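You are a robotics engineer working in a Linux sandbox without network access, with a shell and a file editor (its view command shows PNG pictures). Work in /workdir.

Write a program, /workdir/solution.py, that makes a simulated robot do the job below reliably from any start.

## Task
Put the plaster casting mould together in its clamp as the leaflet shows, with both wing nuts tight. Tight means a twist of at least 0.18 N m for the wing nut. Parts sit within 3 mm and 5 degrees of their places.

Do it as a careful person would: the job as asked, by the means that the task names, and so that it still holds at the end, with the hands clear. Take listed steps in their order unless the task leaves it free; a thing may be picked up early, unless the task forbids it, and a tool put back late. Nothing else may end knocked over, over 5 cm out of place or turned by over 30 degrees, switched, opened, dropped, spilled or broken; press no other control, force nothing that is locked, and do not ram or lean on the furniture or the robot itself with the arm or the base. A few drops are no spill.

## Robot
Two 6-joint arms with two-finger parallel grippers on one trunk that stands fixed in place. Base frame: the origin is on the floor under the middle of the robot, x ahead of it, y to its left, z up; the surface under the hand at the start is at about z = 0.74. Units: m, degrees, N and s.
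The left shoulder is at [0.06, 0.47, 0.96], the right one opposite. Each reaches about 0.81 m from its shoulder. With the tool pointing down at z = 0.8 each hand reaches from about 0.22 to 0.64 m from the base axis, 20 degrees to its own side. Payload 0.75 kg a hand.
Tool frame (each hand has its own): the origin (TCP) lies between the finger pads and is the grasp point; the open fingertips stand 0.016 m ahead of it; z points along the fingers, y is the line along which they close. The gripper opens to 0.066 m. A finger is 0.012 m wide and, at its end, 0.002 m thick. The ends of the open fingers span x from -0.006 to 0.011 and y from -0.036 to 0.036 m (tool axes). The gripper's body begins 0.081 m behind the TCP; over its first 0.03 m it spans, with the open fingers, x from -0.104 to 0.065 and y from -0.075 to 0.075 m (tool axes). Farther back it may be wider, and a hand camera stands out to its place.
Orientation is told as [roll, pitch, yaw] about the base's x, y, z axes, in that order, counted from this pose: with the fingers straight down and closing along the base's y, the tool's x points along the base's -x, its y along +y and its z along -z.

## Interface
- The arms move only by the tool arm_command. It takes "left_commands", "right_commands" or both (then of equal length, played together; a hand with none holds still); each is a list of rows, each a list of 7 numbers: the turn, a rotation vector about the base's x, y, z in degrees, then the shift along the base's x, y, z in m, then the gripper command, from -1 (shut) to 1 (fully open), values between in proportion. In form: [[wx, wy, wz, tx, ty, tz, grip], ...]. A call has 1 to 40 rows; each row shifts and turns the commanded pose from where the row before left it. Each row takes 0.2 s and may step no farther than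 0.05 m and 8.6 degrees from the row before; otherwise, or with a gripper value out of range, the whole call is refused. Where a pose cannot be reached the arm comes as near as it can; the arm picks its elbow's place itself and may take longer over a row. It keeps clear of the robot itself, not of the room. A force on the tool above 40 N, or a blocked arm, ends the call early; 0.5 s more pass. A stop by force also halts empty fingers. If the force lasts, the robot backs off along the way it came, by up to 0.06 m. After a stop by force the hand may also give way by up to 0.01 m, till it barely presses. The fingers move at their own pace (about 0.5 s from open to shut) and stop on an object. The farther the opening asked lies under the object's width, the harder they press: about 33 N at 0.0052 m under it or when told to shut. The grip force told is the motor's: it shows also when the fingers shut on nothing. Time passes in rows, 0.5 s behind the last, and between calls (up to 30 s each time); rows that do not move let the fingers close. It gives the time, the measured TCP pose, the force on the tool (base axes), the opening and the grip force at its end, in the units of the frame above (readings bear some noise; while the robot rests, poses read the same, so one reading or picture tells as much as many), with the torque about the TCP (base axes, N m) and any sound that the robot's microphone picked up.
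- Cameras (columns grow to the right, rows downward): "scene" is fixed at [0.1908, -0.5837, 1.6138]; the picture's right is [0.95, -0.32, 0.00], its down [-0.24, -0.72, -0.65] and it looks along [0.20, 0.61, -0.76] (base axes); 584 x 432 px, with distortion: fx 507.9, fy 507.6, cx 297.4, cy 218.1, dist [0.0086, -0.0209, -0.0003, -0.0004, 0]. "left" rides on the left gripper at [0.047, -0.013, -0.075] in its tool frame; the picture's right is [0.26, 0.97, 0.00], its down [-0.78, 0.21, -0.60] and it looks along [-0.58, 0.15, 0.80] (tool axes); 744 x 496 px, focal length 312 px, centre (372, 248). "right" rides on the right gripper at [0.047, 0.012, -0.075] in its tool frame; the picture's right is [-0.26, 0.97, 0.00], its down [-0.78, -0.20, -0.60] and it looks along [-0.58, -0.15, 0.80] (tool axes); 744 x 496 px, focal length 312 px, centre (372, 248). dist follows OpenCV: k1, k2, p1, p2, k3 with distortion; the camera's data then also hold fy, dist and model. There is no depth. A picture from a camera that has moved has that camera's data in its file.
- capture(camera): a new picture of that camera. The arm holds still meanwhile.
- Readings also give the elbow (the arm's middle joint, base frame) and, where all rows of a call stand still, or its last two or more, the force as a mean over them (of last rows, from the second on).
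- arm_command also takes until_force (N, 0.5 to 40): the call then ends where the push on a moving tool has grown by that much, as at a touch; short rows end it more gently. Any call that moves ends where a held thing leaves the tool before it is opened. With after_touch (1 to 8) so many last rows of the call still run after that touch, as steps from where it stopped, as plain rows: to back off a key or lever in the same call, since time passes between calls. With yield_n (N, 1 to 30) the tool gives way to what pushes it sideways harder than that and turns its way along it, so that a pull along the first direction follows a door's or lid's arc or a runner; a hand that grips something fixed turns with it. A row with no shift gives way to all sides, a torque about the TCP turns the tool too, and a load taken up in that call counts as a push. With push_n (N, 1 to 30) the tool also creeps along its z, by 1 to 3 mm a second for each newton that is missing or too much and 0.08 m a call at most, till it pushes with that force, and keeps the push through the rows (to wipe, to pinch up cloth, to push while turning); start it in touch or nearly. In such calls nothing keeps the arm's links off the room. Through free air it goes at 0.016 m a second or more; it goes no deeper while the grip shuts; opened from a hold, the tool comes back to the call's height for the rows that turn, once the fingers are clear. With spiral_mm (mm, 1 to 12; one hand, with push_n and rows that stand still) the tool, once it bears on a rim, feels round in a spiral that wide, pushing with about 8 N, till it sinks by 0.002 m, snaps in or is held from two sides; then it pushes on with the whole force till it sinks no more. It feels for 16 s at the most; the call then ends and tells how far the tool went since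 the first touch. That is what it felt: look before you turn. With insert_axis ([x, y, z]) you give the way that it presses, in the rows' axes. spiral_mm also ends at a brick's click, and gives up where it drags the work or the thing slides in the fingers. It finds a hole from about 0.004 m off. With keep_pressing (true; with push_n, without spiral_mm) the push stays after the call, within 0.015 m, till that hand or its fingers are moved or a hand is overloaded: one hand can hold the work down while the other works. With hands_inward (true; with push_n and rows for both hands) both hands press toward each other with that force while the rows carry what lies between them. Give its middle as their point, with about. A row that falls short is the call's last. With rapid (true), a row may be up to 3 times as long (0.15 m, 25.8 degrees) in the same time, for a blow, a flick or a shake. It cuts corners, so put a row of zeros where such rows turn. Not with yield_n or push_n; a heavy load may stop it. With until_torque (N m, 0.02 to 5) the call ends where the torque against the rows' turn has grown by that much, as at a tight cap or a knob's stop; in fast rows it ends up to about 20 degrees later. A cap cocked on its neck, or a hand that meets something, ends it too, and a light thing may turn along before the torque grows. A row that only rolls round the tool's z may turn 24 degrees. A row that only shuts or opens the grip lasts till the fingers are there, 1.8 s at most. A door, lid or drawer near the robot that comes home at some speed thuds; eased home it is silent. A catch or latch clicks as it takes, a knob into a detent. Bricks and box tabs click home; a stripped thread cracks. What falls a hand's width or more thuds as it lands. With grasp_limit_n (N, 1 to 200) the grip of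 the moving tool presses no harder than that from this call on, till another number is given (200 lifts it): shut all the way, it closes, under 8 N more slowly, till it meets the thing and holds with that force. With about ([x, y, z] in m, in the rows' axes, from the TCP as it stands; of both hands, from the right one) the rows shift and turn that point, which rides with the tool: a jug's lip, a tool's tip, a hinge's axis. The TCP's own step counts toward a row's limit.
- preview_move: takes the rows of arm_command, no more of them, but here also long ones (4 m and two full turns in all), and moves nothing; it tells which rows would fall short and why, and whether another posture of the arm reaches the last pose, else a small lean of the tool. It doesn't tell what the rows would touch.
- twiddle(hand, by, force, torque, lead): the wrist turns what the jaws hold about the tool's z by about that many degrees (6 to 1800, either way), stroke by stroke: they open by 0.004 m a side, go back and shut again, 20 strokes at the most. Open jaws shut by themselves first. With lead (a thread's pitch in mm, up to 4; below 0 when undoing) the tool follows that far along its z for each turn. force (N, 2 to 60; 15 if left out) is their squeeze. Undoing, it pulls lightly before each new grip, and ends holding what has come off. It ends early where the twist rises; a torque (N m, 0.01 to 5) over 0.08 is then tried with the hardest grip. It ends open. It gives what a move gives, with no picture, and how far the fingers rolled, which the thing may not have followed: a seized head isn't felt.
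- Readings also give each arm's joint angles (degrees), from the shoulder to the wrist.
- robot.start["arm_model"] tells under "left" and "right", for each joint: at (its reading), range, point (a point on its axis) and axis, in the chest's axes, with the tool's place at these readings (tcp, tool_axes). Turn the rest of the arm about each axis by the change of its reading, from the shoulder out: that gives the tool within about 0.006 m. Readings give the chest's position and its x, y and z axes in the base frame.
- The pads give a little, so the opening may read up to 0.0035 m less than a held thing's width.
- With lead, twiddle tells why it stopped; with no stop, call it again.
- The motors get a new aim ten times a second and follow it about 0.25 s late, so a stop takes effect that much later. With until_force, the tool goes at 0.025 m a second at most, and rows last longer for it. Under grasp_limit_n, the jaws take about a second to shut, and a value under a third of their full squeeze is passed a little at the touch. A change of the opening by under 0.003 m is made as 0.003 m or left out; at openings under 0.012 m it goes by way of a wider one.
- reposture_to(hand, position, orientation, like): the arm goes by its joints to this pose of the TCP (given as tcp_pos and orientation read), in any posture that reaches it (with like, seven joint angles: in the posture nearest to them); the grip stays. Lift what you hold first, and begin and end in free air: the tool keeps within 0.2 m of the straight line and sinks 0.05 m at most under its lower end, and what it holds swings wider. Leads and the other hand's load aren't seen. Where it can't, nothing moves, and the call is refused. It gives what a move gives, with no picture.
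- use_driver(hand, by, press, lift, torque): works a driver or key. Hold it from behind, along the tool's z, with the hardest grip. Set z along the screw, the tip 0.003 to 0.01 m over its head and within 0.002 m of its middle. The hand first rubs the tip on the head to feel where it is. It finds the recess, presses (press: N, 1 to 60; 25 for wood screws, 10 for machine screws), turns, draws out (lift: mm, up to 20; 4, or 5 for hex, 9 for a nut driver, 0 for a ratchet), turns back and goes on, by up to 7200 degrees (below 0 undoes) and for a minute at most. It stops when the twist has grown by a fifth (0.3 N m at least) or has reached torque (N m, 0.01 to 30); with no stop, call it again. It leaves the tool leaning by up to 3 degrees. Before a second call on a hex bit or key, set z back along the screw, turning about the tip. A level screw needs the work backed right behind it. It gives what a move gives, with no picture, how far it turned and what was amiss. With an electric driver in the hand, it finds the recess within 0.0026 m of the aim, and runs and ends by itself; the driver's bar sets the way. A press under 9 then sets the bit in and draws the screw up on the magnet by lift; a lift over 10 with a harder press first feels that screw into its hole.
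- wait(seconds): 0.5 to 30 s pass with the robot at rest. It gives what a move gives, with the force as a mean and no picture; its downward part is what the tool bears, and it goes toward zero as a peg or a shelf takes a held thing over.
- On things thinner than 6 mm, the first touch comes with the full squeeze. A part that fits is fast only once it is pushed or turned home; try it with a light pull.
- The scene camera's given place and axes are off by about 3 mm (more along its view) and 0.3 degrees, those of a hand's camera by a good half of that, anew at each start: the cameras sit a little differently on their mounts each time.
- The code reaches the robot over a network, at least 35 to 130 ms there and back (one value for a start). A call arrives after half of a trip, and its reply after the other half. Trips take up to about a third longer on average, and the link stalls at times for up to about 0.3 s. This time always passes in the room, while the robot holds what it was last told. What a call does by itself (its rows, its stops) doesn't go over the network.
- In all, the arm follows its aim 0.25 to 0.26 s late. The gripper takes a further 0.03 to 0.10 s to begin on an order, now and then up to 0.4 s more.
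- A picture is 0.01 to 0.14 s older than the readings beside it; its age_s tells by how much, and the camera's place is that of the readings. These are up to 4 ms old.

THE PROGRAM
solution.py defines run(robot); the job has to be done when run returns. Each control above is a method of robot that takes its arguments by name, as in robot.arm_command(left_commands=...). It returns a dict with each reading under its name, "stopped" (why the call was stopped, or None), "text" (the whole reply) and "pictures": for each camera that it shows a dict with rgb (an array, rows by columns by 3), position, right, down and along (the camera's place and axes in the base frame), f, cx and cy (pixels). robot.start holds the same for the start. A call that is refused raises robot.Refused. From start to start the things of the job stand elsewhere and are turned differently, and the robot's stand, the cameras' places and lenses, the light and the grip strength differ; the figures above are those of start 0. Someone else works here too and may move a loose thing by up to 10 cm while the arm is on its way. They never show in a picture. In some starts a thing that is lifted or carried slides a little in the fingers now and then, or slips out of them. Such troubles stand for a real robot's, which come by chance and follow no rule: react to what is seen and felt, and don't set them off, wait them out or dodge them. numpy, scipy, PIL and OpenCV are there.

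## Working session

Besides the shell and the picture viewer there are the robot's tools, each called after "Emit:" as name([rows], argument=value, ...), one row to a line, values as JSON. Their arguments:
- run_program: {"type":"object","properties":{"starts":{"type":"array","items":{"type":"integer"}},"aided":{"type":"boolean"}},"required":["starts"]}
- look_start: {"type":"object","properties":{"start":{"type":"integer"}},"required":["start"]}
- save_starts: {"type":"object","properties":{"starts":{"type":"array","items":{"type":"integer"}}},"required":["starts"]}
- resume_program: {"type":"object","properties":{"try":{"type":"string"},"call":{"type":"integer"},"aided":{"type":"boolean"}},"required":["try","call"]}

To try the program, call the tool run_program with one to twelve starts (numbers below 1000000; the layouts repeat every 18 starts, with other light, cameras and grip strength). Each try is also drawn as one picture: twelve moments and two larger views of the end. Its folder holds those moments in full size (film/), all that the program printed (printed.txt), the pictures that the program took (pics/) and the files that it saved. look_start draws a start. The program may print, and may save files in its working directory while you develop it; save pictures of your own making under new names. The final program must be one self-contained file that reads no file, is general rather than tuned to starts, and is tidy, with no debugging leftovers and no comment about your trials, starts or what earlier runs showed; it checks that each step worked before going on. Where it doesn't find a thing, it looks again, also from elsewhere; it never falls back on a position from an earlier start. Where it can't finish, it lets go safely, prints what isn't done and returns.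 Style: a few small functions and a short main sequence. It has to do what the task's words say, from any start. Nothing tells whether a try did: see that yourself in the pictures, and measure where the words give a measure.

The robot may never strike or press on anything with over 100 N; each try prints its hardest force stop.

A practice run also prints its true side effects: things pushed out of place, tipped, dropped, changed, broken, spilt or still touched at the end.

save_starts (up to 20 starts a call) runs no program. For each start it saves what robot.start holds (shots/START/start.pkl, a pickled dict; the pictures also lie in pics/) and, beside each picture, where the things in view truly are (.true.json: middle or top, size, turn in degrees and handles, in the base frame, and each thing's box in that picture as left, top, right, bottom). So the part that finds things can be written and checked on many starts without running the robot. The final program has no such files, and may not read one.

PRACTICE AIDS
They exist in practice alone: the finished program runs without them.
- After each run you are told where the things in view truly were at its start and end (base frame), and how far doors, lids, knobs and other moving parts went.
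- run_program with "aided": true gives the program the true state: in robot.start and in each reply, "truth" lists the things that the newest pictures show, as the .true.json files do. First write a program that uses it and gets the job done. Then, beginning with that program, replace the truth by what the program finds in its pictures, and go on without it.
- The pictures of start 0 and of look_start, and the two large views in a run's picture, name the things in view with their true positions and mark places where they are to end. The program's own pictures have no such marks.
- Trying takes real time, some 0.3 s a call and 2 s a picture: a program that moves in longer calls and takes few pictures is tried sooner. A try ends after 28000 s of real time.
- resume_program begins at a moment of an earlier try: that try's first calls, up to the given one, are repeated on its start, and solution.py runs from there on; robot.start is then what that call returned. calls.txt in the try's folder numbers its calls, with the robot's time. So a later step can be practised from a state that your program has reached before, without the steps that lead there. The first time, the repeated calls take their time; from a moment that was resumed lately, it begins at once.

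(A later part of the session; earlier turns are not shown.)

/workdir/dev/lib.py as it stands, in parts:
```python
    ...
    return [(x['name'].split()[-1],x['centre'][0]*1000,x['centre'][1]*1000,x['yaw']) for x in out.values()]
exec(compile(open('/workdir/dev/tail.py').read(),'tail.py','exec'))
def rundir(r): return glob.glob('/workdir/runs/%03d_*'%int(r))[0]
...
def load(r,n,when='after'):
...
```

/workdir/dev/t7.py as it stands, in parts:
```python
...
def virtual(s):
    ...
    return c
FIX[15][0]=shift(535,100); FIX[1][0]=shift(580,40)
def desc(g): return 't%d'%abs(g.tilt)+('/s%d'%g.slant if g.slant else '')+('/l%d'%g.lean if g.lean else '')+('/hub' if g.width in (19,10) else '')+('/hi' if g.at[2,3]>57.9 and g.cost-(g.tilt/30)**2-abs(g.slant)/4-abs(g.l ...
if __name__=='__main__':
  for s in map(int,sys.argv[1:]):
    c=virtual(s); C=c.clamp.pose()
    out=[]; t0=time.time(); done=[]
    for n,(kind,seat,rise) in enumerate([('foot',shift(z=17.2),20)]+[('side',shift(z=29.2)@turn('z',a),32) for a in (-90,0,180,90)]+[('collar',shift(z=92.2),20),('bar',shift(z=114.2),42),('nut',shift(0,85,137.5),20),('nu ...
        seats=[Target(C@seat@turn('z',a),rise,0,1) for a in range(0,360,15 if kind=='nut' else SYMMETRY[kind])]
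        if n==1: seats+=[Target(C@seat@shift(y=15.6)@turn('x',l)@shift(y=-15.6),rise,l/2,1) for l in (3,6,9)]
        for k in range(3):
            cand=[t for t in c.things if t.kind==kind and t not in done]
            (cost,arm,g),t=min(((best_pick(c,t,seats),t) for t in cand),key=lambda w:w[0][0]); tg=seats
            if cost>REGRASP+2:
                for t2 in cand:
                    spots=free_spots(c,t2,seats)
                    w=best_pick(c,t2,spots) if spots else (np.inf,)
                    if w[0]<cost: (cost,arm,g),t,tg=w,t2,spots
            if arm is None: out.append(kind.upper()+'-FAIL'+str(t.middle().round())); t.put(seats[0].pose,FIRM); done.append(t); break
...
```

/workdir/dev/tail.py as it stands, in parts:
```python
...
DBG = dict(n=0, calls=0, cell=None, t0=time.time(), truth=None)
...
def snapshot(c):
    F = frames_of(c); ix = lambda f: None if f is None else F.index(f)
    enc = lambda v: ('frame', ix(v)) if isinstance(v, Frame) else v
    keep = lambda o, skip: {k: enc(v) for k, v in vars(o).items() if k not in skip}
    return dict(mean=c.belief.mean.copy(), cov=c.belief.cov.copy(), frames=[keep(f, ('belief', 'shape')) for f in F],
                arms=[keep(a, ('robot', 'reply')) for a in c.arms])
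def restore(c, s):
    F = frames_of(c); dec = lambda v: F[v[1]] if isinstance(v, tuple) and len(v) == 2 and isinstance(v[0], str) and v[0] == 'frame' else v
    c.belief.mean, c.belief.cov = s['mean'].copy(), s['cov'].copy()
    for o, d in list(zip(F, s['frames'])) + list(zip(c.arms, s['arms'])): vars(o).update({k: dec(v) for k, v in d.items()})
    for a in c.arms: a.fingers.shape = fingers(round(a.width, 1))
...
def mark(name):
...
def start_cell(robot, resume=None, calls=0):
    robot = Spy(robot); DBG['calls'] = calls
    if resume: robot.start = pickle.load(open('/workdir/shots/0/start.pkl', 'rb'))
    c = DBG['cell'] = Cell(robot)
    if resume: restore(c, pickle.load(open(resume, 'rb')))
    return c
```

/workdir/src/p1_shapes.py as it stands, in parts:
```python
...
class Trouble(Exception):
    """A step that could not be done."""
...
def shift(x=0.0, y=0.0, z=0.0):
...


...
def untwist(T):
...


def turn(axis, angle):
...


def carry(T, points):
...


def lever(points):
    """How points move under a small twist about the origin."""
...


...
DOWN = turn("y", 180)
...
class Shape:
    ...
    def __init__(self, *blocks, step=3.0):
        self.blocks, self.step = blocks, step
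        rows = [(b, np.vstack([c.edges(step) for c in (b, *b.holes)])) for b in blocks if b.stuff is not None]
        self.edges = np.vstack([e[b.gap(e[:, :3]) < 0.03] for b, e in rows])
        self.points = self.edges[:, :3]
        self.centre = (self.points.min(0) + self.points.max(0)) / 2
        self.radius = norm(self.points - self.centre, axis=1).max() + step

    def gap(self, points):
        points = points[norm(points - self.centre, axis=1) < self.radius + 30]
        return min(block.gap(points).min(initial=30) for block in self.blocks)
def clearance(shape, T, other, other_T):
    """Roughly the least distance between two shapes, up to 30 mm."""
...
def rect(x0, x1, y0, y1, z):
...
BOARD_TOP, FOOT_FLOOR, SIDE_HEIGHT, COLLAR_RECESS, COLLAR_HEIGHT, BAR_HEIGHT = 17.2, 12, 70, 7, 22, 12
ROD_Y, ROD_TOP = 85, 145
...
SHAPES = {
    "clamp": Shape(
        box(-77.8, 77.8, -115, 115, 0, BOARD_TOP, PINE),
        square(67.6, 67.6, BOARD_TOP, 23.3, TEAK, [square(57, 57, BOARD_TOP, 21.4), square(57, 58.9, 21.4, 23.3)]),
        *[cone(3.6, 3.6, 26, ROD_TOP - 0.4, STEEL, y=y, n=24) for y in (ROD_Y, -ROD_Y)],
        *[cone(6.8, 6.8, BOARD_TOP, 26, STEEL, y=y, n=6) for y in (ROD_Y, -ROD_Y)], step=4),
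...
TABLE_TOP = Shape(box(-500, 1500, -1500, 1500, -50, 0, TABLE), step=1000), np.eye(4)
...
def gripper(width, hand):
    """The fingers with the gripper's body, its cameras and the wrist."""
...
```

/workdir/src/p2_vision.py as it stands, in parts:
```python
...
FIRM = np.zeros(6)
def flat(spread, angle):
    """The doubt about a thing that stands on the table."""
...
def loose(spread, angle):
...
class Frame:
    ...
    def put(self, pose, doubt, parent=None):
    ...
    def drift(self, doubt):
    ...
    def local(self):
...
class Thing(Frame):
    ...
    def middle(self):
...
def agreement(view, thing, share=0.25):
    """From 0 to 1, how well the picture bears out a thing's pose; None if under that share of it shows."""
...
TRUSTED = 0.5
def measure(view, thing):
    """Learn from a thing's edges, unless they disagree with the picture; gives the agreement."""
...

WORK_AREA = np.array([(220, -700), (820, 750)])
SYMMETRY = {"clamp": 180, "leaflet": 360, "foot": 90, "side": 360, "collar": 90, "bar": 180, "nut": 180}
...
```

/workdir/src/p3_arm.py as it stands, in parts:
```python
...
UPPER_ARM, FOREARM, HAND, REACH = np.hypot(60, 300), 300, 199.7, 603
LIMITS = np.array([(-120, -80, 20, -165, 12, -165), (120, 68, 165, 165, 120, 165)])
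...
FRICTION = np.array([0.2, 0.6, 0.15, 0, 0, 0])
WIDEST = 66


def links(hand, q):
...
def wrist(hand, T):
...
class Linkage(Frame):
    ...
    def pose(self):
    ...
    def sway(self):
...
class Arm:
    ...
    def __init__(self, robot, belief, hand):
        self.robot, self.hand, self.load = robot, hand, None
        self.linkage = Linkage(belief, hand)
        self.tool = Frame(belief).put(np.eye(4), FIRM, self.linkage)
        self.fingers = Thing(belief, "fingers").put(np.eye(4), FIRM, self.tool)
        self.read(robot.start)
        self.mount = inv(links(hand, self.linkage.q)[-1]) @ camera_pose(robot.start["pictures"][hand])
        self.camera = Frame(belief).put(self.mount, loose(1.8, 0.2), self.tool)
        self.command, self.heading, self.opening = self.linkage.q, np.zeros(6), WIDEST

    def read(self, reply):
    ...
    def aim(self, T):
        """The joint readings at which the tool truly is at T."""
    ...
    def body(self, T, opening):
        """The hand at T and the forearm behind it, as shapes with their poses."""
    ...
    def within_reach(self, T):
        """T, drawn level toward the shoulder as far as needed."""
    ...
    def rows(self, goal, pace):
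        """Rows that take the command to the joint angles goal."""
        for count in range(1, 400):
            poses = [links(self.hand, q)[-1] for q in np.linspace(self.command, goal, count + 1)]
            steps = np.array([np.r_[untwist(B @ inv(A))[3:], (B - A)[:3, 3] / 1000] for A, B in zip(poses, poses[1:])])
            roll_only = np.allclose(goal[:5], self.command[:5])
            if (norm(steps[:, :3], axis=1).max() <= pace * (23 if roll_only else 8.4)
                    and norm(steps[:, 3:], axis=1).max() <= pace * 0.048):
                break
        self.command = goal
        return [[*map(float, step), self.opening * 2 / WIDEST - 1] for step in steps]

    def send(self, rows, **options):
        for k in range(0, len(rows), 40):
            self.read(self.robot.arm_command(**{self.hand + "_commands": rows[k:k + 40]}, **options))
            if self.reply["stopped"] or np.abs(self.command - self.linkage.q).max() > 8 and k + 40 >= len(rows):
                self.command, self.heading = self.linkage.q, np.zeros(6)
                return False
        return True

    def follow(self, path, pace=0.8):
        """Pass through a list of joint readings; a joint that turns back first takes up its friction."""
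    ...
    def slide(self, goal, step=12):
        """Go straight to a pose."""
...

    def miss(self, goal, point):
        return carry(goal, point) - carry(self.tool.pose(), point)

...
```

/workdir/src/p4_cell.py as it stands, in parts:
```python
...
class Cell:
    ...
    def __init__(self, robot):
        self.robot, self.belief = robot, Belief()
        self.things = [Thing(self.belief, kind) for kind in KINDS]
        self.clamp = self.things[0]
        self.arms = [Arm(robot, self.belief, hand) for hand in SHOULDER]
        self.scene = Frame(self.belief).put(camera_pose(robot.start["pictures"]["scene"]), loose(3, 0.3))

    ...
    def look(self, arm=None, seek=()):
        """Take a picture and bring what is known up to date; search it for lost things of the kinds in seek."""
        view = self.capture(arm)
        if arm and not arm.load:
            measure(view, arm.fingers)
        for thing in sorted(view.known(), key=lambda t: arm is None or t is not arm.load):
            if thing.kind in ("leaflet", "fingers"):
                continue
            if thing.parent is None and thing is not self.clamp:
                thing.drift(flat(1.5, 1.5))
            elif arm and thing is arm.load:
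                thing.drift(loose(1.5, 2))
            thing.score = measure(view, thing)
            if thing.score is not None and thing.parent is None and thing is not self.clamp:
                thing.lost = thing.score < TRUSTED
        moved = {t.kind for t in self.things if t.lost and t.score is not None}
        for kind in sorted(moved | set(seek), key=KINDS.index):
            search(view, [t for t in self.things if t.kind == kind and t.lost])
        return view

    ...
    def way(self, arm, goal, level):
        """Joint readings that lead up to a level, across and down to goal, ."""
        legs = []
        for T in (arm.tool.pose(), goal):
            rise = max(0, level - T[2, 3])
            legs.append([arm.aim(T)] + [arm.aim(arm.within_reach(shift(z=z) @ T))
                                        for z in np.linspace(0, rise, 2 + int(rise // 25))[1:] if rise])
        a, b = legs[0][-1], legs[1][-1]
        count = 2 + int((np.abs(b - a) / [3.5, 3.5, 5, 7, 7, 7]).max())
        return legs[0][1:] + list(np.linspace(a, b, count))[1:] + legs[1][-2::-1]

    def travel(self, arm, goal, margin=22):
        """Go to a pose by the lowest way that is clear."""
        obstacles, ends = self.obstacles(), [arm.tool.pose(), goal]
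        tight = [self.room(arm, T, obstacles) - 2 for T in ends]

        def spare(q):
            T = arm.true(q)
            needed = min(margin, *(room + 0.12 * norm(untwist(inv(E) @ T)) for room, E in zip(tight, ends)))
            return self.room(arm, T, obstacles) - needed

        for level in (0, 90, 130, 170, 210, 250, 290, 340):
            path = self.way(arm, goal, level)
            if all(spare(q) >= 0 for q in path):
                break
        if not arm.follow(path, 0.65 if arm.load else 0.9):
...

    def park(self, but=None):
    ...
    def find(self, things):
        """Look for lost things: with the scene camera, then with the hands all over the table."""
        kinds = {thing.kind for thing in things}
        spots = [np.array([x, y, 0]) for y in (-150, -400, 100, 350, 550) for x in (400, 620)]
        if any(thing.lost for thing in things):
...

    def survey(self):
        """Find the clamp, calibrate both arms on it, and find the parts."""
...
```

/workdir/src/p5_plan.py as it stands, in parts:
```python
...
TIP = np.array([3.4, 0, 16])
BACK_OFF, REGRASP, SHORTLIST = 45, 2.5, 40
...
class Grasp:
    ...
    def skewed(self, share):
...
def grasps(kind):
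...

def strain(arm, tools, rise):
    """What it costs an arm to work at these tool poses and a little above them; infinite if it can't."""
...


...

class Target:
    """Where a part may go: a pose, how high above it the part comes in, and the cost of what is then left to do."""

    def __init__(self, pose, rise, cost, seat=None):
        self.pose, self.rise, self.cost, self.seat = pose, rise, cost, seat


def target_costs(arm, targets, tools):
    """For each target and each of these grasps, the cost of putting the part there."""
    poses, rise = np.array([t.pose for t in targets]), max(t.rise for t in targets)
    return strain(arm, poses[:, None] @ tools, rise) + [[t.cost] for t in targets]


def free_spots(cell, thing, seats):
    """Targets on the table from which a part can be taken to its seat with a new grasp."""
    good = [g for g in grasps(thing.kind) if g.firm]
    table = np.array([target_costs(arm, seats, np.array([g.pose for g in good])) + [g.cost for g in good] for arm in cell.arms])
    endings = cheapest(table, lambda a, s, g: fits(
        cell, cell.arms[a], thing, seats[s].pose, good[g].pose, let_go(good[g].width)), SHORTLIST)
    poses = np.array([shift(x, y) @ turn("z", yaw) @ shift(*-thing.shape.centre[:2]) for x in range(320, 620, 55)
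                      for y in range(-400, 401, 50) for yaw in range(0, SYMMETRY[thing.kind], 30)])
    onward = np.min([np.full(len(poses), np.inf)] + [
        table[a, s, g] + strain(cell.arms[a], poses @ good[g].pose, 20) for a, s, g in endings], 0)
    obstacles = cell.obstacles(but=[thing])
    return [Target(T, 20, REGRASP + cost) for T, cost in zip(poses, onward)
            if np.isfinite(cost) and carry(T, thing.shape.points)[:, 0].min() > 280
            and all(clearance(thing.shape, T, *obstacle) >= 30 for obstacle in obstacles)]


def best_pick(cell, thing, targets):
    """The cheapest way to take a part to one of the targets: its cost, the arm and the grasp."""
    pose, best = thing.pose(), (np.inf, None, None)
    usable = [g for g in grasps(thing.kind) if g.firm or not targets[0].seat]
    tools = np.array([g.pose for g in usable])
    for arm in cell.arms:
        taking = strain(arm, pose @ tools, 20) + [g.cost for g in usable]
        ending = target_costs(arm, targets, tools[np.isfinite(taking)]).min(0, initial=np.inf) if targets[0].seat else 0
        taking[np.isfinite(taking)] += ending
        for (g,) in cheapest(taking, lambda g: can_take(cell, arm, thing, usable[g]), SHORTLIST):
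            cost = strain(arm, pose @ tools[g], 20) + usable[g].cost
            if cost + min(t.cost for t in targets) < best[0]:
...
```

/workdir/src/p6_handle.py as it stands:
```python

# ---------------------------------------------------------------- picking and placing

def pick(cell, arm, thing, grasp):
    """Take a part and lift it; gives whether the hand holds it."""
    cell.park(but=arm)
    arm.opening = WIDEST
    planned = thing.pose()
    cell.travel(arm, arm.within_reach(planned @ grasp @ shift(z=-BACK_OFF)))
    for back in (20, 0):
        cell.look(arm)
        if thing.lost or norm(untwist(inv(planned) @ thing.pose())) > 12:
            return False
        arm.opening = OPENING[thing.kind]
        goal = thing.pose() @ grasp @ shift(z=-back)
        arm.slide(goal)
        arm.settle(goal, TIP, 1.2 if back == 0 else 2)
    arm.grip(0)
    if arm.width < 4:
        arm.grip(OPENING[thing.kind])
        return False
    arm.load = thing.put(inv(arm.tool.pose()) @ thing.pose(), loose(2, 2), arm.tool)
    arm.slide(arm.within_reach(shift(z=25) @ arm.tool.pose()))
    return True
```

```bash
cd /workdir/dev; cat > t8.py <<'EOF'
from t7 import *
c=virtual(4); t=min(c.things[2:],key=lambda t:np.hypot(*(t.middle()[:2]-[692,111]))); G=grasps(t.kind); tools=np.array([g.pose for g in G]); arm=c.arms[0]
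print(c.things[1].pose(),c.clamp.pose()[:2,3])
k=strain(arm,t.pose()@tools,20)+[g.cost for g in G]; o=np.argsort(k)[:np.isfinite(k).sum()]
for i in o[:40]:
    T=t.pose()@tools[i]; g=G[i]
    if abs(g.slant)>10: continue
    print(desc(g),'dir %.0f'%np.degrees(np.arctan2(T[1,2],T[0,2])),arm.aim(T).round(),[(n,u.kind,round(float(cl),1)) for n,b in enumerate(arm.body(T@shift(z=-6),g.opening)) for u in c.things if u is not t for cl in [clearance(*b,u.shape,u.pose())] if cl<12],round(clearance(gripper(g.opening,'left'),T@shift(z=-6),*TABLE_TOP),1))
EOF
python t8.py
```

```text
[[  1.    0.    0.  759.9]
 [ -0.    1.    0.  114.6]
 [  0.    0.    1.    0. ]
 [  0.    0.    0.    1. ]] [534.7 251.8]
t45/hub dir -33 [ 29.  68.  45.   8.  22. -10.] [(0, 'clamp', 9.8), (1, 'clamp', 0.1)] 6.9
t50/hub dir -18 [ 33.  67.  49. -39.  18.  47.] [(0, 'clamp', -24.6), (1, 'clamp', -15.8)] 6.6
t45/s5/hub dir -28 [30. 68. 45. -4. 22.  5.] [(0, 'clamp', -2.7), (1, 'clamp', -0.3)] 6.9
t55/hub dir -48 [ 24.  68.  51.  67.  21. -79.] [(0, 'clamp', -6.4)] 6.2
t55/hub dir -48 [24. 68. 52. 70. 21. 97.] [(0, 'clamp', -21.3)] -21.3
t50/hub dir -33 [ 29.  66.  52.  15.  13. -18.] [(0, 'clamp', 1.2), (1, 'clamp', -2.5)] 6.6
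t50/s5/hub dir -43 [ 26.  67.  49.  42.  20. -51.] [(0, 'clamp', 1.2)] 6.6
t50/hub dir -18 [  33.   67.   51.  -42.   17. -129.] [(0, 'clamp', -26.9), (1, 'clamp', -18.7)] -8.7
t45/s-10/hub dir -28 [30. 68. 45. -4. 22.  5.] [(0, 'clamp', -2.7), (1, 'clamp', -0.3)] 6.9
t50/s-5/hub dir -38 [ 27.  66.  51.  32.  16. -38.] [(0, 'clamp', 1.2)] 6.6
t50/s5/hub dir -13 [  34.   68.   49.  -48.   22. -120.] [(0, 'clamp', -16.0), (1, 'clamp', -19.6)] -8.7
t50/s-5/hub dir -23 [ 31.  66.  51. -27.  14.  32.] [(0, 'clamp', -22.3), (1, 'clamp', -15.9)] 6.6
t55/hub dir -18 [ 33.  66.  54. -67.  13.  75.] [(0, 'clamp', -29.4), (1, 'clamp', -14.3)] 6.2
t50/s5/hub dir -43 [ 26.  67.  51.  45.  19. 125.] [(0, 'clamp', -15.0)] -8.7
t45/s-5/hub dir -38 [ 27.  68.  47.  20.  23. 154.] [(0, 'clamp', -11.4), (1, 'clamp', 10.5)] 4.0
t55/s5/hub dir -13 [ 35.  67.  52. -67.  19.  79.] [(0, 'clamp', -16.1), (1, 'clamp', -17.8)] 6.2
t50/s-10/hub dir -43 [ 26.  67.  49.  42.  20. -51.] [(0, 'clamp', 1.2)] 6.6
t45/s-5/hub dir -23 [  31.   67.   47.  -16.   22. -159.] [(0, 'clamp', -14.0), (1, 'clamp', -6.5)] 4.0
t50/s5/hub dir -28 [30. 66. 52. -7. 12.  9.] [(0, 'clamp', -9.7), (1, 'clamp', -15.7)] 6.6
t55/s5/hub dir -13 [ 35.  67.  53. -71.  19. -97.] [(0, 'clamp', -16.3), (1, 'clamp', -15.7)] -21.3
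t55/hub dir -18 [ 33.  66.  56. -73.  13. -99.] [(0, 'clamp', -29.5), (1, 'clamp', -12.2)] -21.3
t55/s5/hub dir -43 [ 25.  67.  54.  67.  16. -77.] [(0, 'clamp', -7.7)] 6.2
t50/s10/hub dir -38 [ 27.  66.  51.  32.  16. -38.] [(0, 'clamp', 1.2)] 6.6
t50/s-10/hub dir -13 [  34.   68.   49.  -48.   22. -120.] [(0, 'clamp', -16.0), (1, 'clamp', -19.6)] -8.7
t50/s10/hub dir -23 [ 31.  66.  51. -27.  14.  32.] [(0, 'clamp', -22.3), (1, 'clamp', -15.9)] 6.6
t55/s5/hub dir -43 [25. 66. 55. 72. 15. 98.] [(0, 'clamp', -18.6)] -21.3
t50/s-5/hub dir -38 [ 27.  66.  53.  36.  14. 138.] [(0, 'clamp', -15.1)] -8.7
t50/s-10/hub dir -43 [ 26.  67.  51.  45.  19. 125.] [(0, 'clamp', -15.0)] -8.7
t45/s10/hub dir -38 [ 27.  68.  47.  20.  23. 154.] [(0, 'clamp', -11.4), (1, 'clamp', 10.5)] 4.0
t55/s-10/hub dir -13 [ 35.  67.  52. -67.  19.  79.] [(0, 'clamp', -16.1), (1, 'clamp', -17.8)] 6.2
t45/s10/hub dir -23 [  31.   67.   47.  -16.   22. -159.] [(0, 'clamp', -14.0), (1, 'clamp', -6.5)] 4.0
t50/s-10/hub dir -28 [30. 66. 52. -7. 12.  9.] [(0, 'clamp', -9.7), (1, 'clamp', -15.7)] 6.6
t55/s-10/hub dir -13 [ 35.  67.  53. -71.  19. -97.] [(0, 'clamp', -16.3), (1, 'clamp', -15.7)] -21.3
t50/s-5/hub dir -23 [  32.   66.   53.  -30.   13. -145.] [(0, 'clamp', -23.6), (1, 'clamp', -16.0)] -8.7
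t55/s-10/hub dir -43 [ 25.  67.  54.  67.  16. -77.] [(0, 'clamp', -7.7)] 6.2
```

```bash
cd /workdir; python - <<'EOF'
s=open('src/p1_shapes.py').read()
s=s.replace('''        self.radius = norm(self.points - self.centre, axis=1).max() + step
''','''        self.radius = norm(self.points - self.centre, axis=1).max() + step
        (x0, y0, z0), (x1, y1, _) = self.points.min(0), self.points.max(0)
        self.sole = np.array(rect(x0, x1, y0, y1, z0))
''')
open('src/p1_shapes.py','w').write(s)

s=open('src/p2_vision.py').read()
s=s.replace('''WORK_AREA =''','''def measure_from(view, thing, poses, doubt):
    """Measure a thing from the one of several poses, in its parent's frame, that leads to the best agreement."""
    belief, tried = thing.belief, []
    mean, cov = belief.mean, belief.cov
    for T in poses:
        belief.mean, belief.cov = mean.copy(), cov.copy()
        tried.append((measure(view, thing.put(T, doubt, thing.parent)), T, belief.mean, belief.cov))
    thing.score, thing.anchor, belief.mean, belief.cov = max(tried, key=lambda t: max(t[0] or 0, TRUSTED - 0.01))


WORK_AREA =''')
open('src/p2_vision.py','w').write(s)

s=open('src/p3_arm.py').read()
i=s.index('    def miss(')
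s=s[:i]+'''    def miss(self, goal, points):
        """How far points of the tool are from where goal has them; height counts less."""
        return (carry(goal, points) - carry(self.tool.pose(), points)) * LEVEL

    def correct(self, goal, points):
        """One step toward goal; the wrist does the fine part."""
        step = self.aim(goal) - self.linkage.q
        step[:3] *= np.abs(step[:3]) > (0.25, 0.15, 0.4)
        slope = lever(carry(self.tool.pose(), points)) @ self.linkage.sway()[:, self.linkage.i]
        slope = (slope * LEVEL[:, None]).reshape(-1, 6)
        left, own = self.miss(goal, points).ravel() - slope @ step, slope[:, 3:]
        step[3:] += np.linalg.solve(own.T @ own + 0.2 * len(points) * np.eye(3), own.T @ left).clip(-1.5, 1.5)
        self.follow([self.linkage.q + step * [1, 1, 1, 0.75, 0.75, 0.75]])

    def settle(self, goal, points, tolerance):
        """Go straight to a pose and correct till the points are in place; the tolerance widens as it goes."""
        self.slide(goal)
        for k in range(12):
            if norm(self.miss(goal, points), axis=1).max() < tolerance * (1 + k / 12):
                return
            self.correct(goal, points)

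    def grip(self, opening):
        self.opening = float(opening)
        self.send(self.rows(self.command, 1) * 2)

    def synchronise(self):
        """In free air, make the robot's commanded pose known again after a stop."""
        if not self.in_step:
            self.command, self.heading, self.in_step = self.linkage.q, np.zeros(6), True
            self.read(self.robot.reposture_to(
                hand=self.hand, position=self.reply[self.hand + "_tcp_pos"], orientation=self.reply[self.hand + "_orientation"],
                like=self.reply[self.hand + "_joint angles"]))
'''
s=s.replace("WIDEST = 66\n","WIDEST = 66\nLEVEL = np.array([1, 1, 0.35])\n")
s=s.replace("self.command, self.heading, self.opening = self.linkage.q, np.zeros(6), WIDEST","self.command, self.heading, self.opening, self.in_step = self.linkage.q, np.zeros(6), WIDEST, False")
s=s.replace('''                self.command, self.heading = self.linkage.q, np.zeros(6)
                return False''','''                self.command, self.heading, self.in_step = self.linkage.q, np.zeros(6), False
                return False''')
open('src/p3_arm.py','w').write(s)

s=open('src/p4_cell.py').read()
s=s.replace('''        obstacles, ends = self.obstacles(), [arm.tool.pose(), goal]
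''','''        arm.synchronise()
        obstacles, ends = self.obstacles(), [arm.tool.pose(), goal]
''')
s=s.replace('''            elif arm and thing is arm.load:
                thing.drift(loose(1.5, 2))
''','''            elif arm and thing is arm.load:
                thing.drift(loose(1.5, 2))
            elif thing.parent is self.clamp:
                thing.drift(loose(0.25, 0.2))
''')
s=s.replace('''        spots = [np.array([x, y, 0]) for y''','''        spots = [thing.middle() for thing in things if thing.lost and thing.anchor is not None]
        spots += [np.array([x, y, 0]) for y''')
s=s.replace("        self.clamp = self.things[0]\n","        self.clamp, self.margin = self.things[0], 5\n")
s=s.replace("goal, .\"\"\"","goal.\"\"\"")
open('src/p4_cell.py','w').write(s)

s=open('src/p5_plan.py').read()
i=s.index('def strain')
s=s[:i]+'''class Target:
    """Where a part may go, with the cost of going there. It waits above, comes down to entry, and is then put in."""

    def __init__(self, local, cost, step=None, clamp=None):
        self.local, self.cost, self.step, self.clamp = local, cost, step, clamp
        self.entry, self.outward = (step.entry, step.outward) if step else (6, 0)

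    def pose(self, height=0, outward=0):
        return shift(z=height) @ (self.clamp.pose() if self.clamp else np.eye(4)) @ self.local @ shift(y=outward)

    def above(self):
        return self.pose(self.entry + 10, self.outward)


def strain(arm, tools, above):
    """What it costs an arm to work at these tool poses and at those above them; infinite if it can't."""
    q = arm.aim(tools)
    stretch = np.maximum(*(norm(wrist(arm.hand, T), axis=-1) for T in (tools, above)))
    fine = (stretch < REACH - 2) & ((q > LIMITS[0]) & (q < LIMITS[1])).all(-1)
    cost = (np.maximum(0, stretch - 575) / 20) ** 2 + (q[..., 3] / 90) ** 2 + (q[..., 5] / 130) ** 4 + (20 / q[..., 4]) ** 2
    return np.where(fine, cost, np.inf)


def take_costs(arm, poses, grasp):
    return strain(arm, poses @ grasp, shift(z=20) @ poses @ grasp)


def put_costs(arm, targets, tools):
    """For each target and each of these grasps, the cost of putting the part there."""
    poses, above = (np.array(column)[:, None] @ tools for column in zip(*((t.pose(), t.above()) for t in targets)))
    return strain(arm, poses, above) + [[t.cost] for t in targets]


def fits(cell, arm, thing, T, opening):
    """Whether the opened hand has room at T and on its way there."""
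    obstacles = cell.obstacles(but=[thing]) + [TABLE_TOP]
    return all(clearance(*body, *obstacle) > cell.margin for back in (5, BACK_OFF)
               for body in arm.body(T @ shift(z=-back), opening) for obstacle in obstacles)


def can_take(cell, arm, thing, grasp):
    return (clearance(gripper(grasp.opening - 5, arm.hand), grasp.pose, thing.shape, np.eye(4)) > -0.1
            and fits(cell, arm, thing, thing.pose() @ grasp.pose, grasp.opening))


def let_go(width):
    return min(WIDEST, round(width + 12))


def cheapest(table, allowed, count=1):
    """The indices of the lowest finite entries of a table that are allowed."""
    order = np.argsort(table, None)[:min(15 * SHORTLIST, np.isfinite(table).sum())]
    return list(islice((i for i in zip(*np.unravel_index(order, table.shape)) if allowed(*i)), count))


def free_spots(cell, thing, seats):
    """Targets on the table from which a part can be taken to a seat with a new grasp."""
    firm = [g for g in grasps(thing.kind) if g.firm]
    table = np.array([put_costs(arm, seats, np.array([g.pose for g in firm])) + [g.cost for g in firm] for arm in cell.arms])
    endings = cheapest(table, lambda a, s, g: fits(
        cell, cell.arms[a], thing, seats[s].pose() @ firm[g].pose, let_go(firm[g].width)), SHORTLIST)
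    poses = np.array([shift(x, y) @ turn("z", yaw) @ shift(*-thing.shape.centre[:2]) for x in range(320, 620, 55)
                      for y in range(-400, 401, 50) for yaw in range(0, SYMMETRY[thing.kind], 30)])
    onward = np.min([np.full(len(poses), np.inf)] + [
        table[a, s, g] + take_costs(cell.arms[a], poses, firm[g].pose) for a, s, g in endings], 0)
    obstacles = cell.obstacles(but=[thing])
    return [Target(T, REGRASP + cost) for T, cost in zip(poses, onward)
            if np.isfinite(cost) and carry(T, thing.shape.sole)[:, 0].min() > 280
            and all(clearance(thing.shape, T, *obstacle) >= 30 for obstacle in obstacles)]


def best_target(cell, arm, thing, tool, width, targets):
    """The cheapest target for a part in this grasp, with its cost."""
    table = put_costs(arm, targets, tool[None])[:, 0] if targets else np.zeros(0)
    for (t,) in cheapest(table, lambda t: fits(cell, arm, thing, targets[t].pose() @ tool, let_go(width))):
        return table[t], targets[t]
    return np.inf, None


Move = namedtuple("Move", "cost thing arm grasp targets", defaults=(np.inf, None, None, None, None))


def best_move(cell, thing, targets):
    """The cheapest way to take a part to one of the targets."""
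    best, seating = Move(), any(t.step for t in targets)
    usable = [g for g in grasps(thing.kind) if g.firm or not seating]
    tools = np.array([g.pose for g in usable])
    for arm in cell.arms if targets else ():
        taking = take_costs(arm, thing.pose(), tools) + [g.cost for g in usable]
        least = taking + (put_costs(arm, targets, tools).min(0) if seating else min(t.cost for t in targets))
        for (g,) in cheapest(least, lambda g: can_take(cell, arm, thing, usable[g]), SHORTLIST):
            if least[g] < best.cost:
                cost = taking[g] + best_target(cell, arm, thing, tools[g], usable[g].width, targets)[0]
                best = Move(cost, thing, arm, usable[g], targets) if cost < best.cost else best
    return best


def plan(cell, things, seats):
    """The best next move of one of the things: to a seat, or to a spot where it can be grasped better."""
    for cell.margin in (5, 3, 1):
        moves = [best_move(cell, thing, seats) for thing in things]
        if min(move.cost for move in moves) > REGRASP + 2:
            moves += [best_move(cell, thing, free_spots(cell, thing, seats)) for thing in things]
        best = min(moves, key=lambda move: move.cost)
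        if best.arm:
            return best
    raise Trouble(f"the {things[0].kind} is out of reach")
'''
open('src/p5_plan.py','w').write(s)

open('src/p6_handle.py','w').write('''

# ---------------------------------------------------------------- picking and placing

SIDE_Z = BOARD_TOP + FOOT_FLOOR
COLLAR_Z = SIDE_Z + SIDE_HEIGHT - COLLAR_RECESS
BAR_Z = COLLAR_Z + COLLAR_HEIGHT
THREAD_Z = ROD_TOP - 7.2
Step = namedtuple("Step", "name kind pose entry outward leans", defaults=(0, (0,)))
STEPS = [
    Step("foot in its frame", "foot", shift(z=BOARD_TOP), 10),
    Step("back side", "side", shift(z=SIDE_Z) @ turn("z", -90), 21, leans=(0, 3, 6, 9)),
    Step("left side", "side", shift(z=SIDE_Z), 21, 10),
    Step("right side", "side", shift(z=SIDE_Z) @ turn("z", 180), 21, 10),
    Step("front side", "side", shift(z=SIDE_Z) @ turn("z", 90), 21, 12),
    Step("collar", "collar", shift(z=COLLAR_Z), 11),
    Step("bar", "bar", shift(z=BAR_Z), ROD_TOP + 4 - BAR_Z),
    Step("left wing nut", "nut", shift(0, ROD_Y, THREAD_Z), 11),
    Step("right wing nut", "nut", shift(0, -ROD_Y, THREAD_Z), 11),
]
FINGERTIPS = TIP + [[0, 10, 0], [0, -10, 0]]


def seats(cell, step):
    """The poses in which a part may go into its place. The plaster follows the foot's play in the frame."""
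    foot = cell.things[2]
    play = shift(*foot.local()[:2, 3]) if foot.seat and step.kind in ("side", "collar") else np.eye(4)
    heel = shift(*SHAPES[step.kind].sole[0])
    return [Target(play @ step.pose @ turn("z", yaw) @ heel @ turn("x", lean) @ inv(heel), lean / 2, step, cell.clamp)
            for yaw in range(0, 360, 15 if step.kind == "nut" else SYMMETRY[step.kind]) for lean in step.leans]


def upright(T):
    """The nearest pose that stands on the table."""
    return shift(*T[:2, 3]) @ turn("z", np.degrees(np.arctan2(T[1, 0] - T[0, 1], T[0, 0] + T[1, 1])))


def offsets(thing, pose):
    """How far the corners of a part's sole lie from where they would be at a pose."""
    return carry(thing.pose(), thing.shape.sole) - carry(pose, thing.shape.sole)


def holding(cell, arm, poses=()):
    """See how the part lies in the hand; gives False, and counts it as lost, if it is gone."""
    thing = arm.load
    if arm.width > 4:
        view = cell.look(arm)
        if poses or (thing.score or 0) < TRUSTED:
            measure_from(view, thing, [thing.local(), *poses], loose(3, 4))
        return True
    arm.load, thing.lost = None, True
    thing.put(upright(thing.pose()), flat(20, 20))
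    return False


def pick(cell, move):
    """Take a part and lift it; gives whether the hand holds it."""
    arm, thing, grasp = move.arm, move.thing, move.grasp
    cell.park(but=arm)
    arm.opening, planned = grasp.opening, thing.pose()
    cell.travel(arm, arm.within_reach(planned @ grasp.pose @ shift(z=-BACK_OFF)))
    for back, tolerance in ((22, 2.5), (0, 1.5)):
        cell.look(arm)
        if thing.lost or norm(offsets(thing, planned), axis=1).max() > 15:
            return False
        arm.settle(arm.within_reach(thing.pose() @ grasp.pose @ shift(z=-back)), FINGERTIPS, tolerance)
    arm.grip(0)
    arm.load, thing.seat = thing.put(inv(arm.tool.pose()) @ thing.pose(), loose(2, 2), arm.tool), None
    arm.slide(arm.within_reach(shift(z=25) @ arm.tool.pose()))
    return holding(cell, arm, [] if grasp.firm else [inv(grasp.skewed(share)) for share in (0.5, 0)])


def insert(cell, arm, target):
    """Bring the held part down into its place; gives whether it is down."""
    thing = arm.load

    def tool(height):
        return target.pose(height) @ inv(thing.local())

    for attempt in range(5):
        for height, tolerance in ((target.entry + 3, 2), (target.entry, 1.1 if target.step else 3)):
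            if not holding(cell, arm):
                return False
            arm.settle(tool(height), carry(thing.local(), thing.shape.sole), tolerance)
        arm.slide(tool(-8), 6)
        if thing.kind in ("bar", "nut") and target.step and offsets(thing, target.pose())[:, 2].mean() > 4:
            arm.send(arm.rows(arm.command, 1) * 2, push_n=5, spiral_mm=4, insert_axis=[0, 0, -1])
        if not holding(cell, arm):
            return False
        if offsets(thing, target.pose())[:, 2].max() < 3.5:
            return True
        arm.slide(tool(target.entry + 10))
        arm.synchronise()
    raise Trouble(f"the {thing.kind} does not go into its place")


def place(cell, arm, target):
    """Put the held part down at a target, draw back and see where it is."""
    thing = arm.load
    cell.travel(arm, arm.within_reach(target.above() @ inv(thing.local())))
    if not insert(cell, arm, target):
        return
    arm.grip(let_go(arm.width))
    arm.load, held = None, thing.pose()
    if target.step:
        thing.put(inv(cell.clamp.pose()) @ held, loose(1.5, 1.5), cell.clamp).seat = target.step
    else:
        thing.put(upright(held), flat(2, 2))
    arm.slide(arm.within_reach(arm.tool.pose() @ shift(z=-BACK_OFF)))
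    view = cell.look(arm)
    if target.step:
        measure_from(view, thing, [shift(z=target.step.pose[2, 3]) @ upright(thing.local()), thing.local()], loose(1.5, 1.5))


def carry_out(cell, move, seats):
    """Pick a part and put it at the best target for the way that it then lies in the hand."""
    arm, thing = move.arm, move.thing
    if pick(cell, move):
        tool = inv(thing.local())
        target = (best_target(cell, arm, thing, tool, arm.width, move.targets)[1]
                  or best_target(cell, arm, thing, tool, arm.width, free_spots(cell, thing, seats))[1])
        if target is None:
            raise Trouble(f"there is no place to put the {thing.kind}")
        place(cell, arm, target)


def assemble(cell, step):
    """Do one step of the leaflet."""
    for _ in range(10):
        if any(thing.seat is step for thing in cell.things):
            return
        parts = [thing for thing in cell.things if thing.kind == step.kind and not thing.seat]
        if all(thing.lost for thing in parts):
            cell.find(parts)
        if all(thing.lost for thing in parts):
            raise Trouble(f"the {step.kind} was not found")
        places = seats(cell, step)
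        carry_out(cell, plan(cell, [thing for thing in parts if not thing.lost], places), places)
    raise Trouble(f"the {step.name} could not be put in place")
''')
EOF
cat >> dev/tail.py <<'EOF'
def trace(owner, name, show):
    f = owner[name] if isinstance(owner, dict) else getattr(owner, name)
    def g(*a, **k):
        c0 = DBG['calls']; t = time.process_time(); out = f(*a, **k)
        try: msg = show(out, DBG['calls'] - c0, time.process_time() - t, *a, **k)
        except Exception as e: msg = 'trace error %r' % e
        if msg: say(msg)
        return out
    if isinstance(owner, dict): owner[name] = g
    else: setattr(owner, name, g)
def gdesc(g): return 't%d s%d l%d w%d' % (g.tilt, g.slant, g.lean, g.width)
G_ = globals()
trace(G_, 'plan', lambda m, n, t, *a: 'PLAN %s at %s %s %s cost %.1f %s margin %d %.1fs' % (m.thing.kind, m.thing.middle(), m.arm.hand, gdesc(m.grasp), m.cost, 'seat' if m.targets[0].step else 'SPOT', a[0].margin, t))
trace(G_, 'pick', lambda ok, n, t, c, m: 'PICK %s w %.1f' % (ok, m.arm.width) + (' in hand %s score %s' % (untwist(m.thing.local() @ m.grasp.pose), m.thing.score) if ok else ''))
trace(Arm, 'settle', lambda o, n, t, a, goal, pts, tol: '  settle %d calls miss %s max %.1f q %s' % (n, (a.miss(goal, pts) / LEVEL).mean(0), norm(a.miss(goal, pts), axis=1).max(), a.linkage.q.round()))
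def held(ok, n, t, c, a, poses=()):
    if not ok: return 'NOT HOLDING w %.1f' % a.width
    th = a.load; return '  held w %.1f %s vs clamp %s' % (a.width, untwist(th.local() @ DOWN), untwist(inv(c.clamp.pose()) @ th.pose()))
trace(G_, 'holding', held)
_place = place
def place(cell, arm, target):
    th = arm.load; say('PLACE', th.kind, target.step.name if target.step else 'spot', untwist(target.local), 'cost %.1f' % target.cost); _place(cell, arm, target)
    say('PLACED', th.kind, 'off', untwist(inv(target.pose()) @ th.pose()), 'score', th.score); mark('placed')
EOF
python - <<'EOF'
s=open('/workdir/dev/tail.py').read()
s=s.replace("enc = lambda v: ('frame', ix(v)) if isinstance(v, Frame) else v","enc = lambda v: ('frame', ix(v)) if isinstance(v, Frame) else ('step', v.name) if isinstance(v, Step) else v")
s=s.replace("and v[0] == 'frame' else v","and v[0] == 'frame' else next(x for x in STEPS if x.name == v[1]) if isinstance(v, tuple) and len(v) == 2 and isinstance(v[0], str) and v[0] == 'step' else v")
s=s.replace("    if resume: restore(c, pickle.load(open(resume, 'rb')))\n","    if resume:\n        restore(c, pickle.load(open(resume, 'rb')))\n        for a in c.arms: a.reply = robot.r.start\n")
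open('/workdir/dev/tail.py','w').write(s)
EOF
cat > dev/e7.py <<'EOF'
def run(robot):
    c=start_cell(robot)
    try:
        c.survey(); mark('surveyed')
        for step in STEPS: assemble(c,step)
    except Trouble as t: say('TROUBLE',t)
    mark('end')
EOF
python - <<'EOF'
s=open('/workdir/dev/t7.py').read()
i=s.index("if __name__")
s=s[:i]+'''if __name__=='__main__':
  say=lambda *a:0
  for s in map(int,sys.argv[1:]):
    c=virtual(s); C=c.clamp.pose(); out=[]; t0=time.time()
    for step in STEPS:
        for k in range(3):
            cand=[t for t in c.things if t.kind==step.kind and not t.seat]; places=seats(c,step)
            try: m=plan(c,cand,places)
            except Trouble: t=cand[0]; out.append(t.kind.upper()+'-FAIL'+str(t.middle().round())); t.put(step.pose,FIRM,c.clamp).seat=step; break
            t=m.thing; end=best_target(c,m.arm,t,m.grasp.pose,m.grasp.width,m.targets)[1]
            out.append('%s%s %s %.0f %s'%(t.kind[0],'' if end.step else '*',m.arm.hand[0],m.cost,desc(m.grasp))+(' L%d'%(2*end.cost) if end.step and end.cost else '')+(' M%d'%c.margin if c.margin<5 else ''))
            if end.step: t.put(step.pose,FIRM,c.clamp).seat=step; break
            t.put(end.pose(),FIRM)
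    print(s,C[:2,3].round(),' | '.join(out),'%.0fs'%(time.time()-t0),flush=True)
'''
open('/workdir/dev/t7.py','w').write(s.replace("FIX[1][0]=shift(580,40)","FIX[1][0]=shift(580,50)"))
EOF
cd dev; sed -i 's/^exec(compile(open(.\/workdir\/dev\/tail.py.*/&\nif not os.environ.get("LOUD"): say=lambda *a:0/' lib.py;  python t7.py 0 1 4 10; cd ..; python build.py e7.py
```

```text
0 [490.  -2.] f l 2 t25 | s r 3 t30 | s r 4 t45 | s* r 7 t25/l5 | s r 1 t15 | s* l 11 t25/l-20 | s l 1 t15 | c l 1 t15 | b l 2 t25 | n r 4 t35 | n r 1 t5 7s
1 [580.  50.] f l 3 t35 | s l 12 t30/l-5/hi L9 | s* r 4 t5 | s l 1 t25 | s* r 7 t0 | s l 5 t50 | s* r 6 t20 | s l 2 t20 | c l 3 t20 | b l 4 t40 | n l 1 t20 | n r 2 t35 10s
4 [535. 252.] f l 0 t5 | s l 1 t15 | s l 2 t15 | s* r 3 t5 | s l 0 t0 | s* r 4 t20 | s l 0 t5 | c l 0 t5 | b l 8 t0/l5/hub | n l 0 t5 | NUT-FAIL[692. 111.  10.] 6s
10 [487. 106.] f l 0 t0 | s l 2 t5 | s l 4 t45 | s* r 3 t5 | s l 0 t10 | s* r 3 t5 | s l 1 t15 | c l 0 t5 | b l 0 t5 | n* r 3 t5 | n l 0 t5 | NUT-FAIL[590.  94.  10.] 9s
1269 lines
```

```bash
cd /workdir; ls; ls runs | tail; wc -l src/*.py dev/*.py; cat build.py
```

```text
base.py
build.py
dev
mont.py
old
pics
runs
shots
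solution.py
src
start0
survey.py
topview.py
004_start0
005_start0
006_start0
007_start0
009_start0
010_start18
011_start0
012_start0
013_start0
014_start0
  200 src/p1_shapes.py
  386 src/p2_vision.py
  179 src/p3_arm.py
  135 src/p4_cell.py
  148 src/p5_plan.py
  139 src/p6_handle.py
   11 dev/e1.py
   13 dev/e2.py
   18 dev/e3.py
   14 dev/e4.py
   29 dev/e5.py
   15 dev/e6.py
    7 dev/e7.py
   28 dev/lib.py
   11 dev/show.py
   17 dev/t1.py
   19 dev/t2.py
    9 dev/t3.py
   13 dev/t4.py
    8 dev/t5.py
   54 dev/t6.py
   35 dev/t7.py
    8 dev/t8.py
   12 dev/t9.py
   75 dev/tail.py
 1583 total
import sys,glob
parts=[open(f).read() for f in sorted(glob.glob('/workdir/src/p*.py'))]
if len(sys.argv)>1: parts+=[open('/workdir/dev/tail.py').read()]+[open('/workdir/dev/'+a).read() for a in sys.argv[1:]]
src=''.join(parts); compile(src,'solution.py','exec'); open('/workdir/solution.py','w').write(src); print(src.count('\n'),'lines')
```

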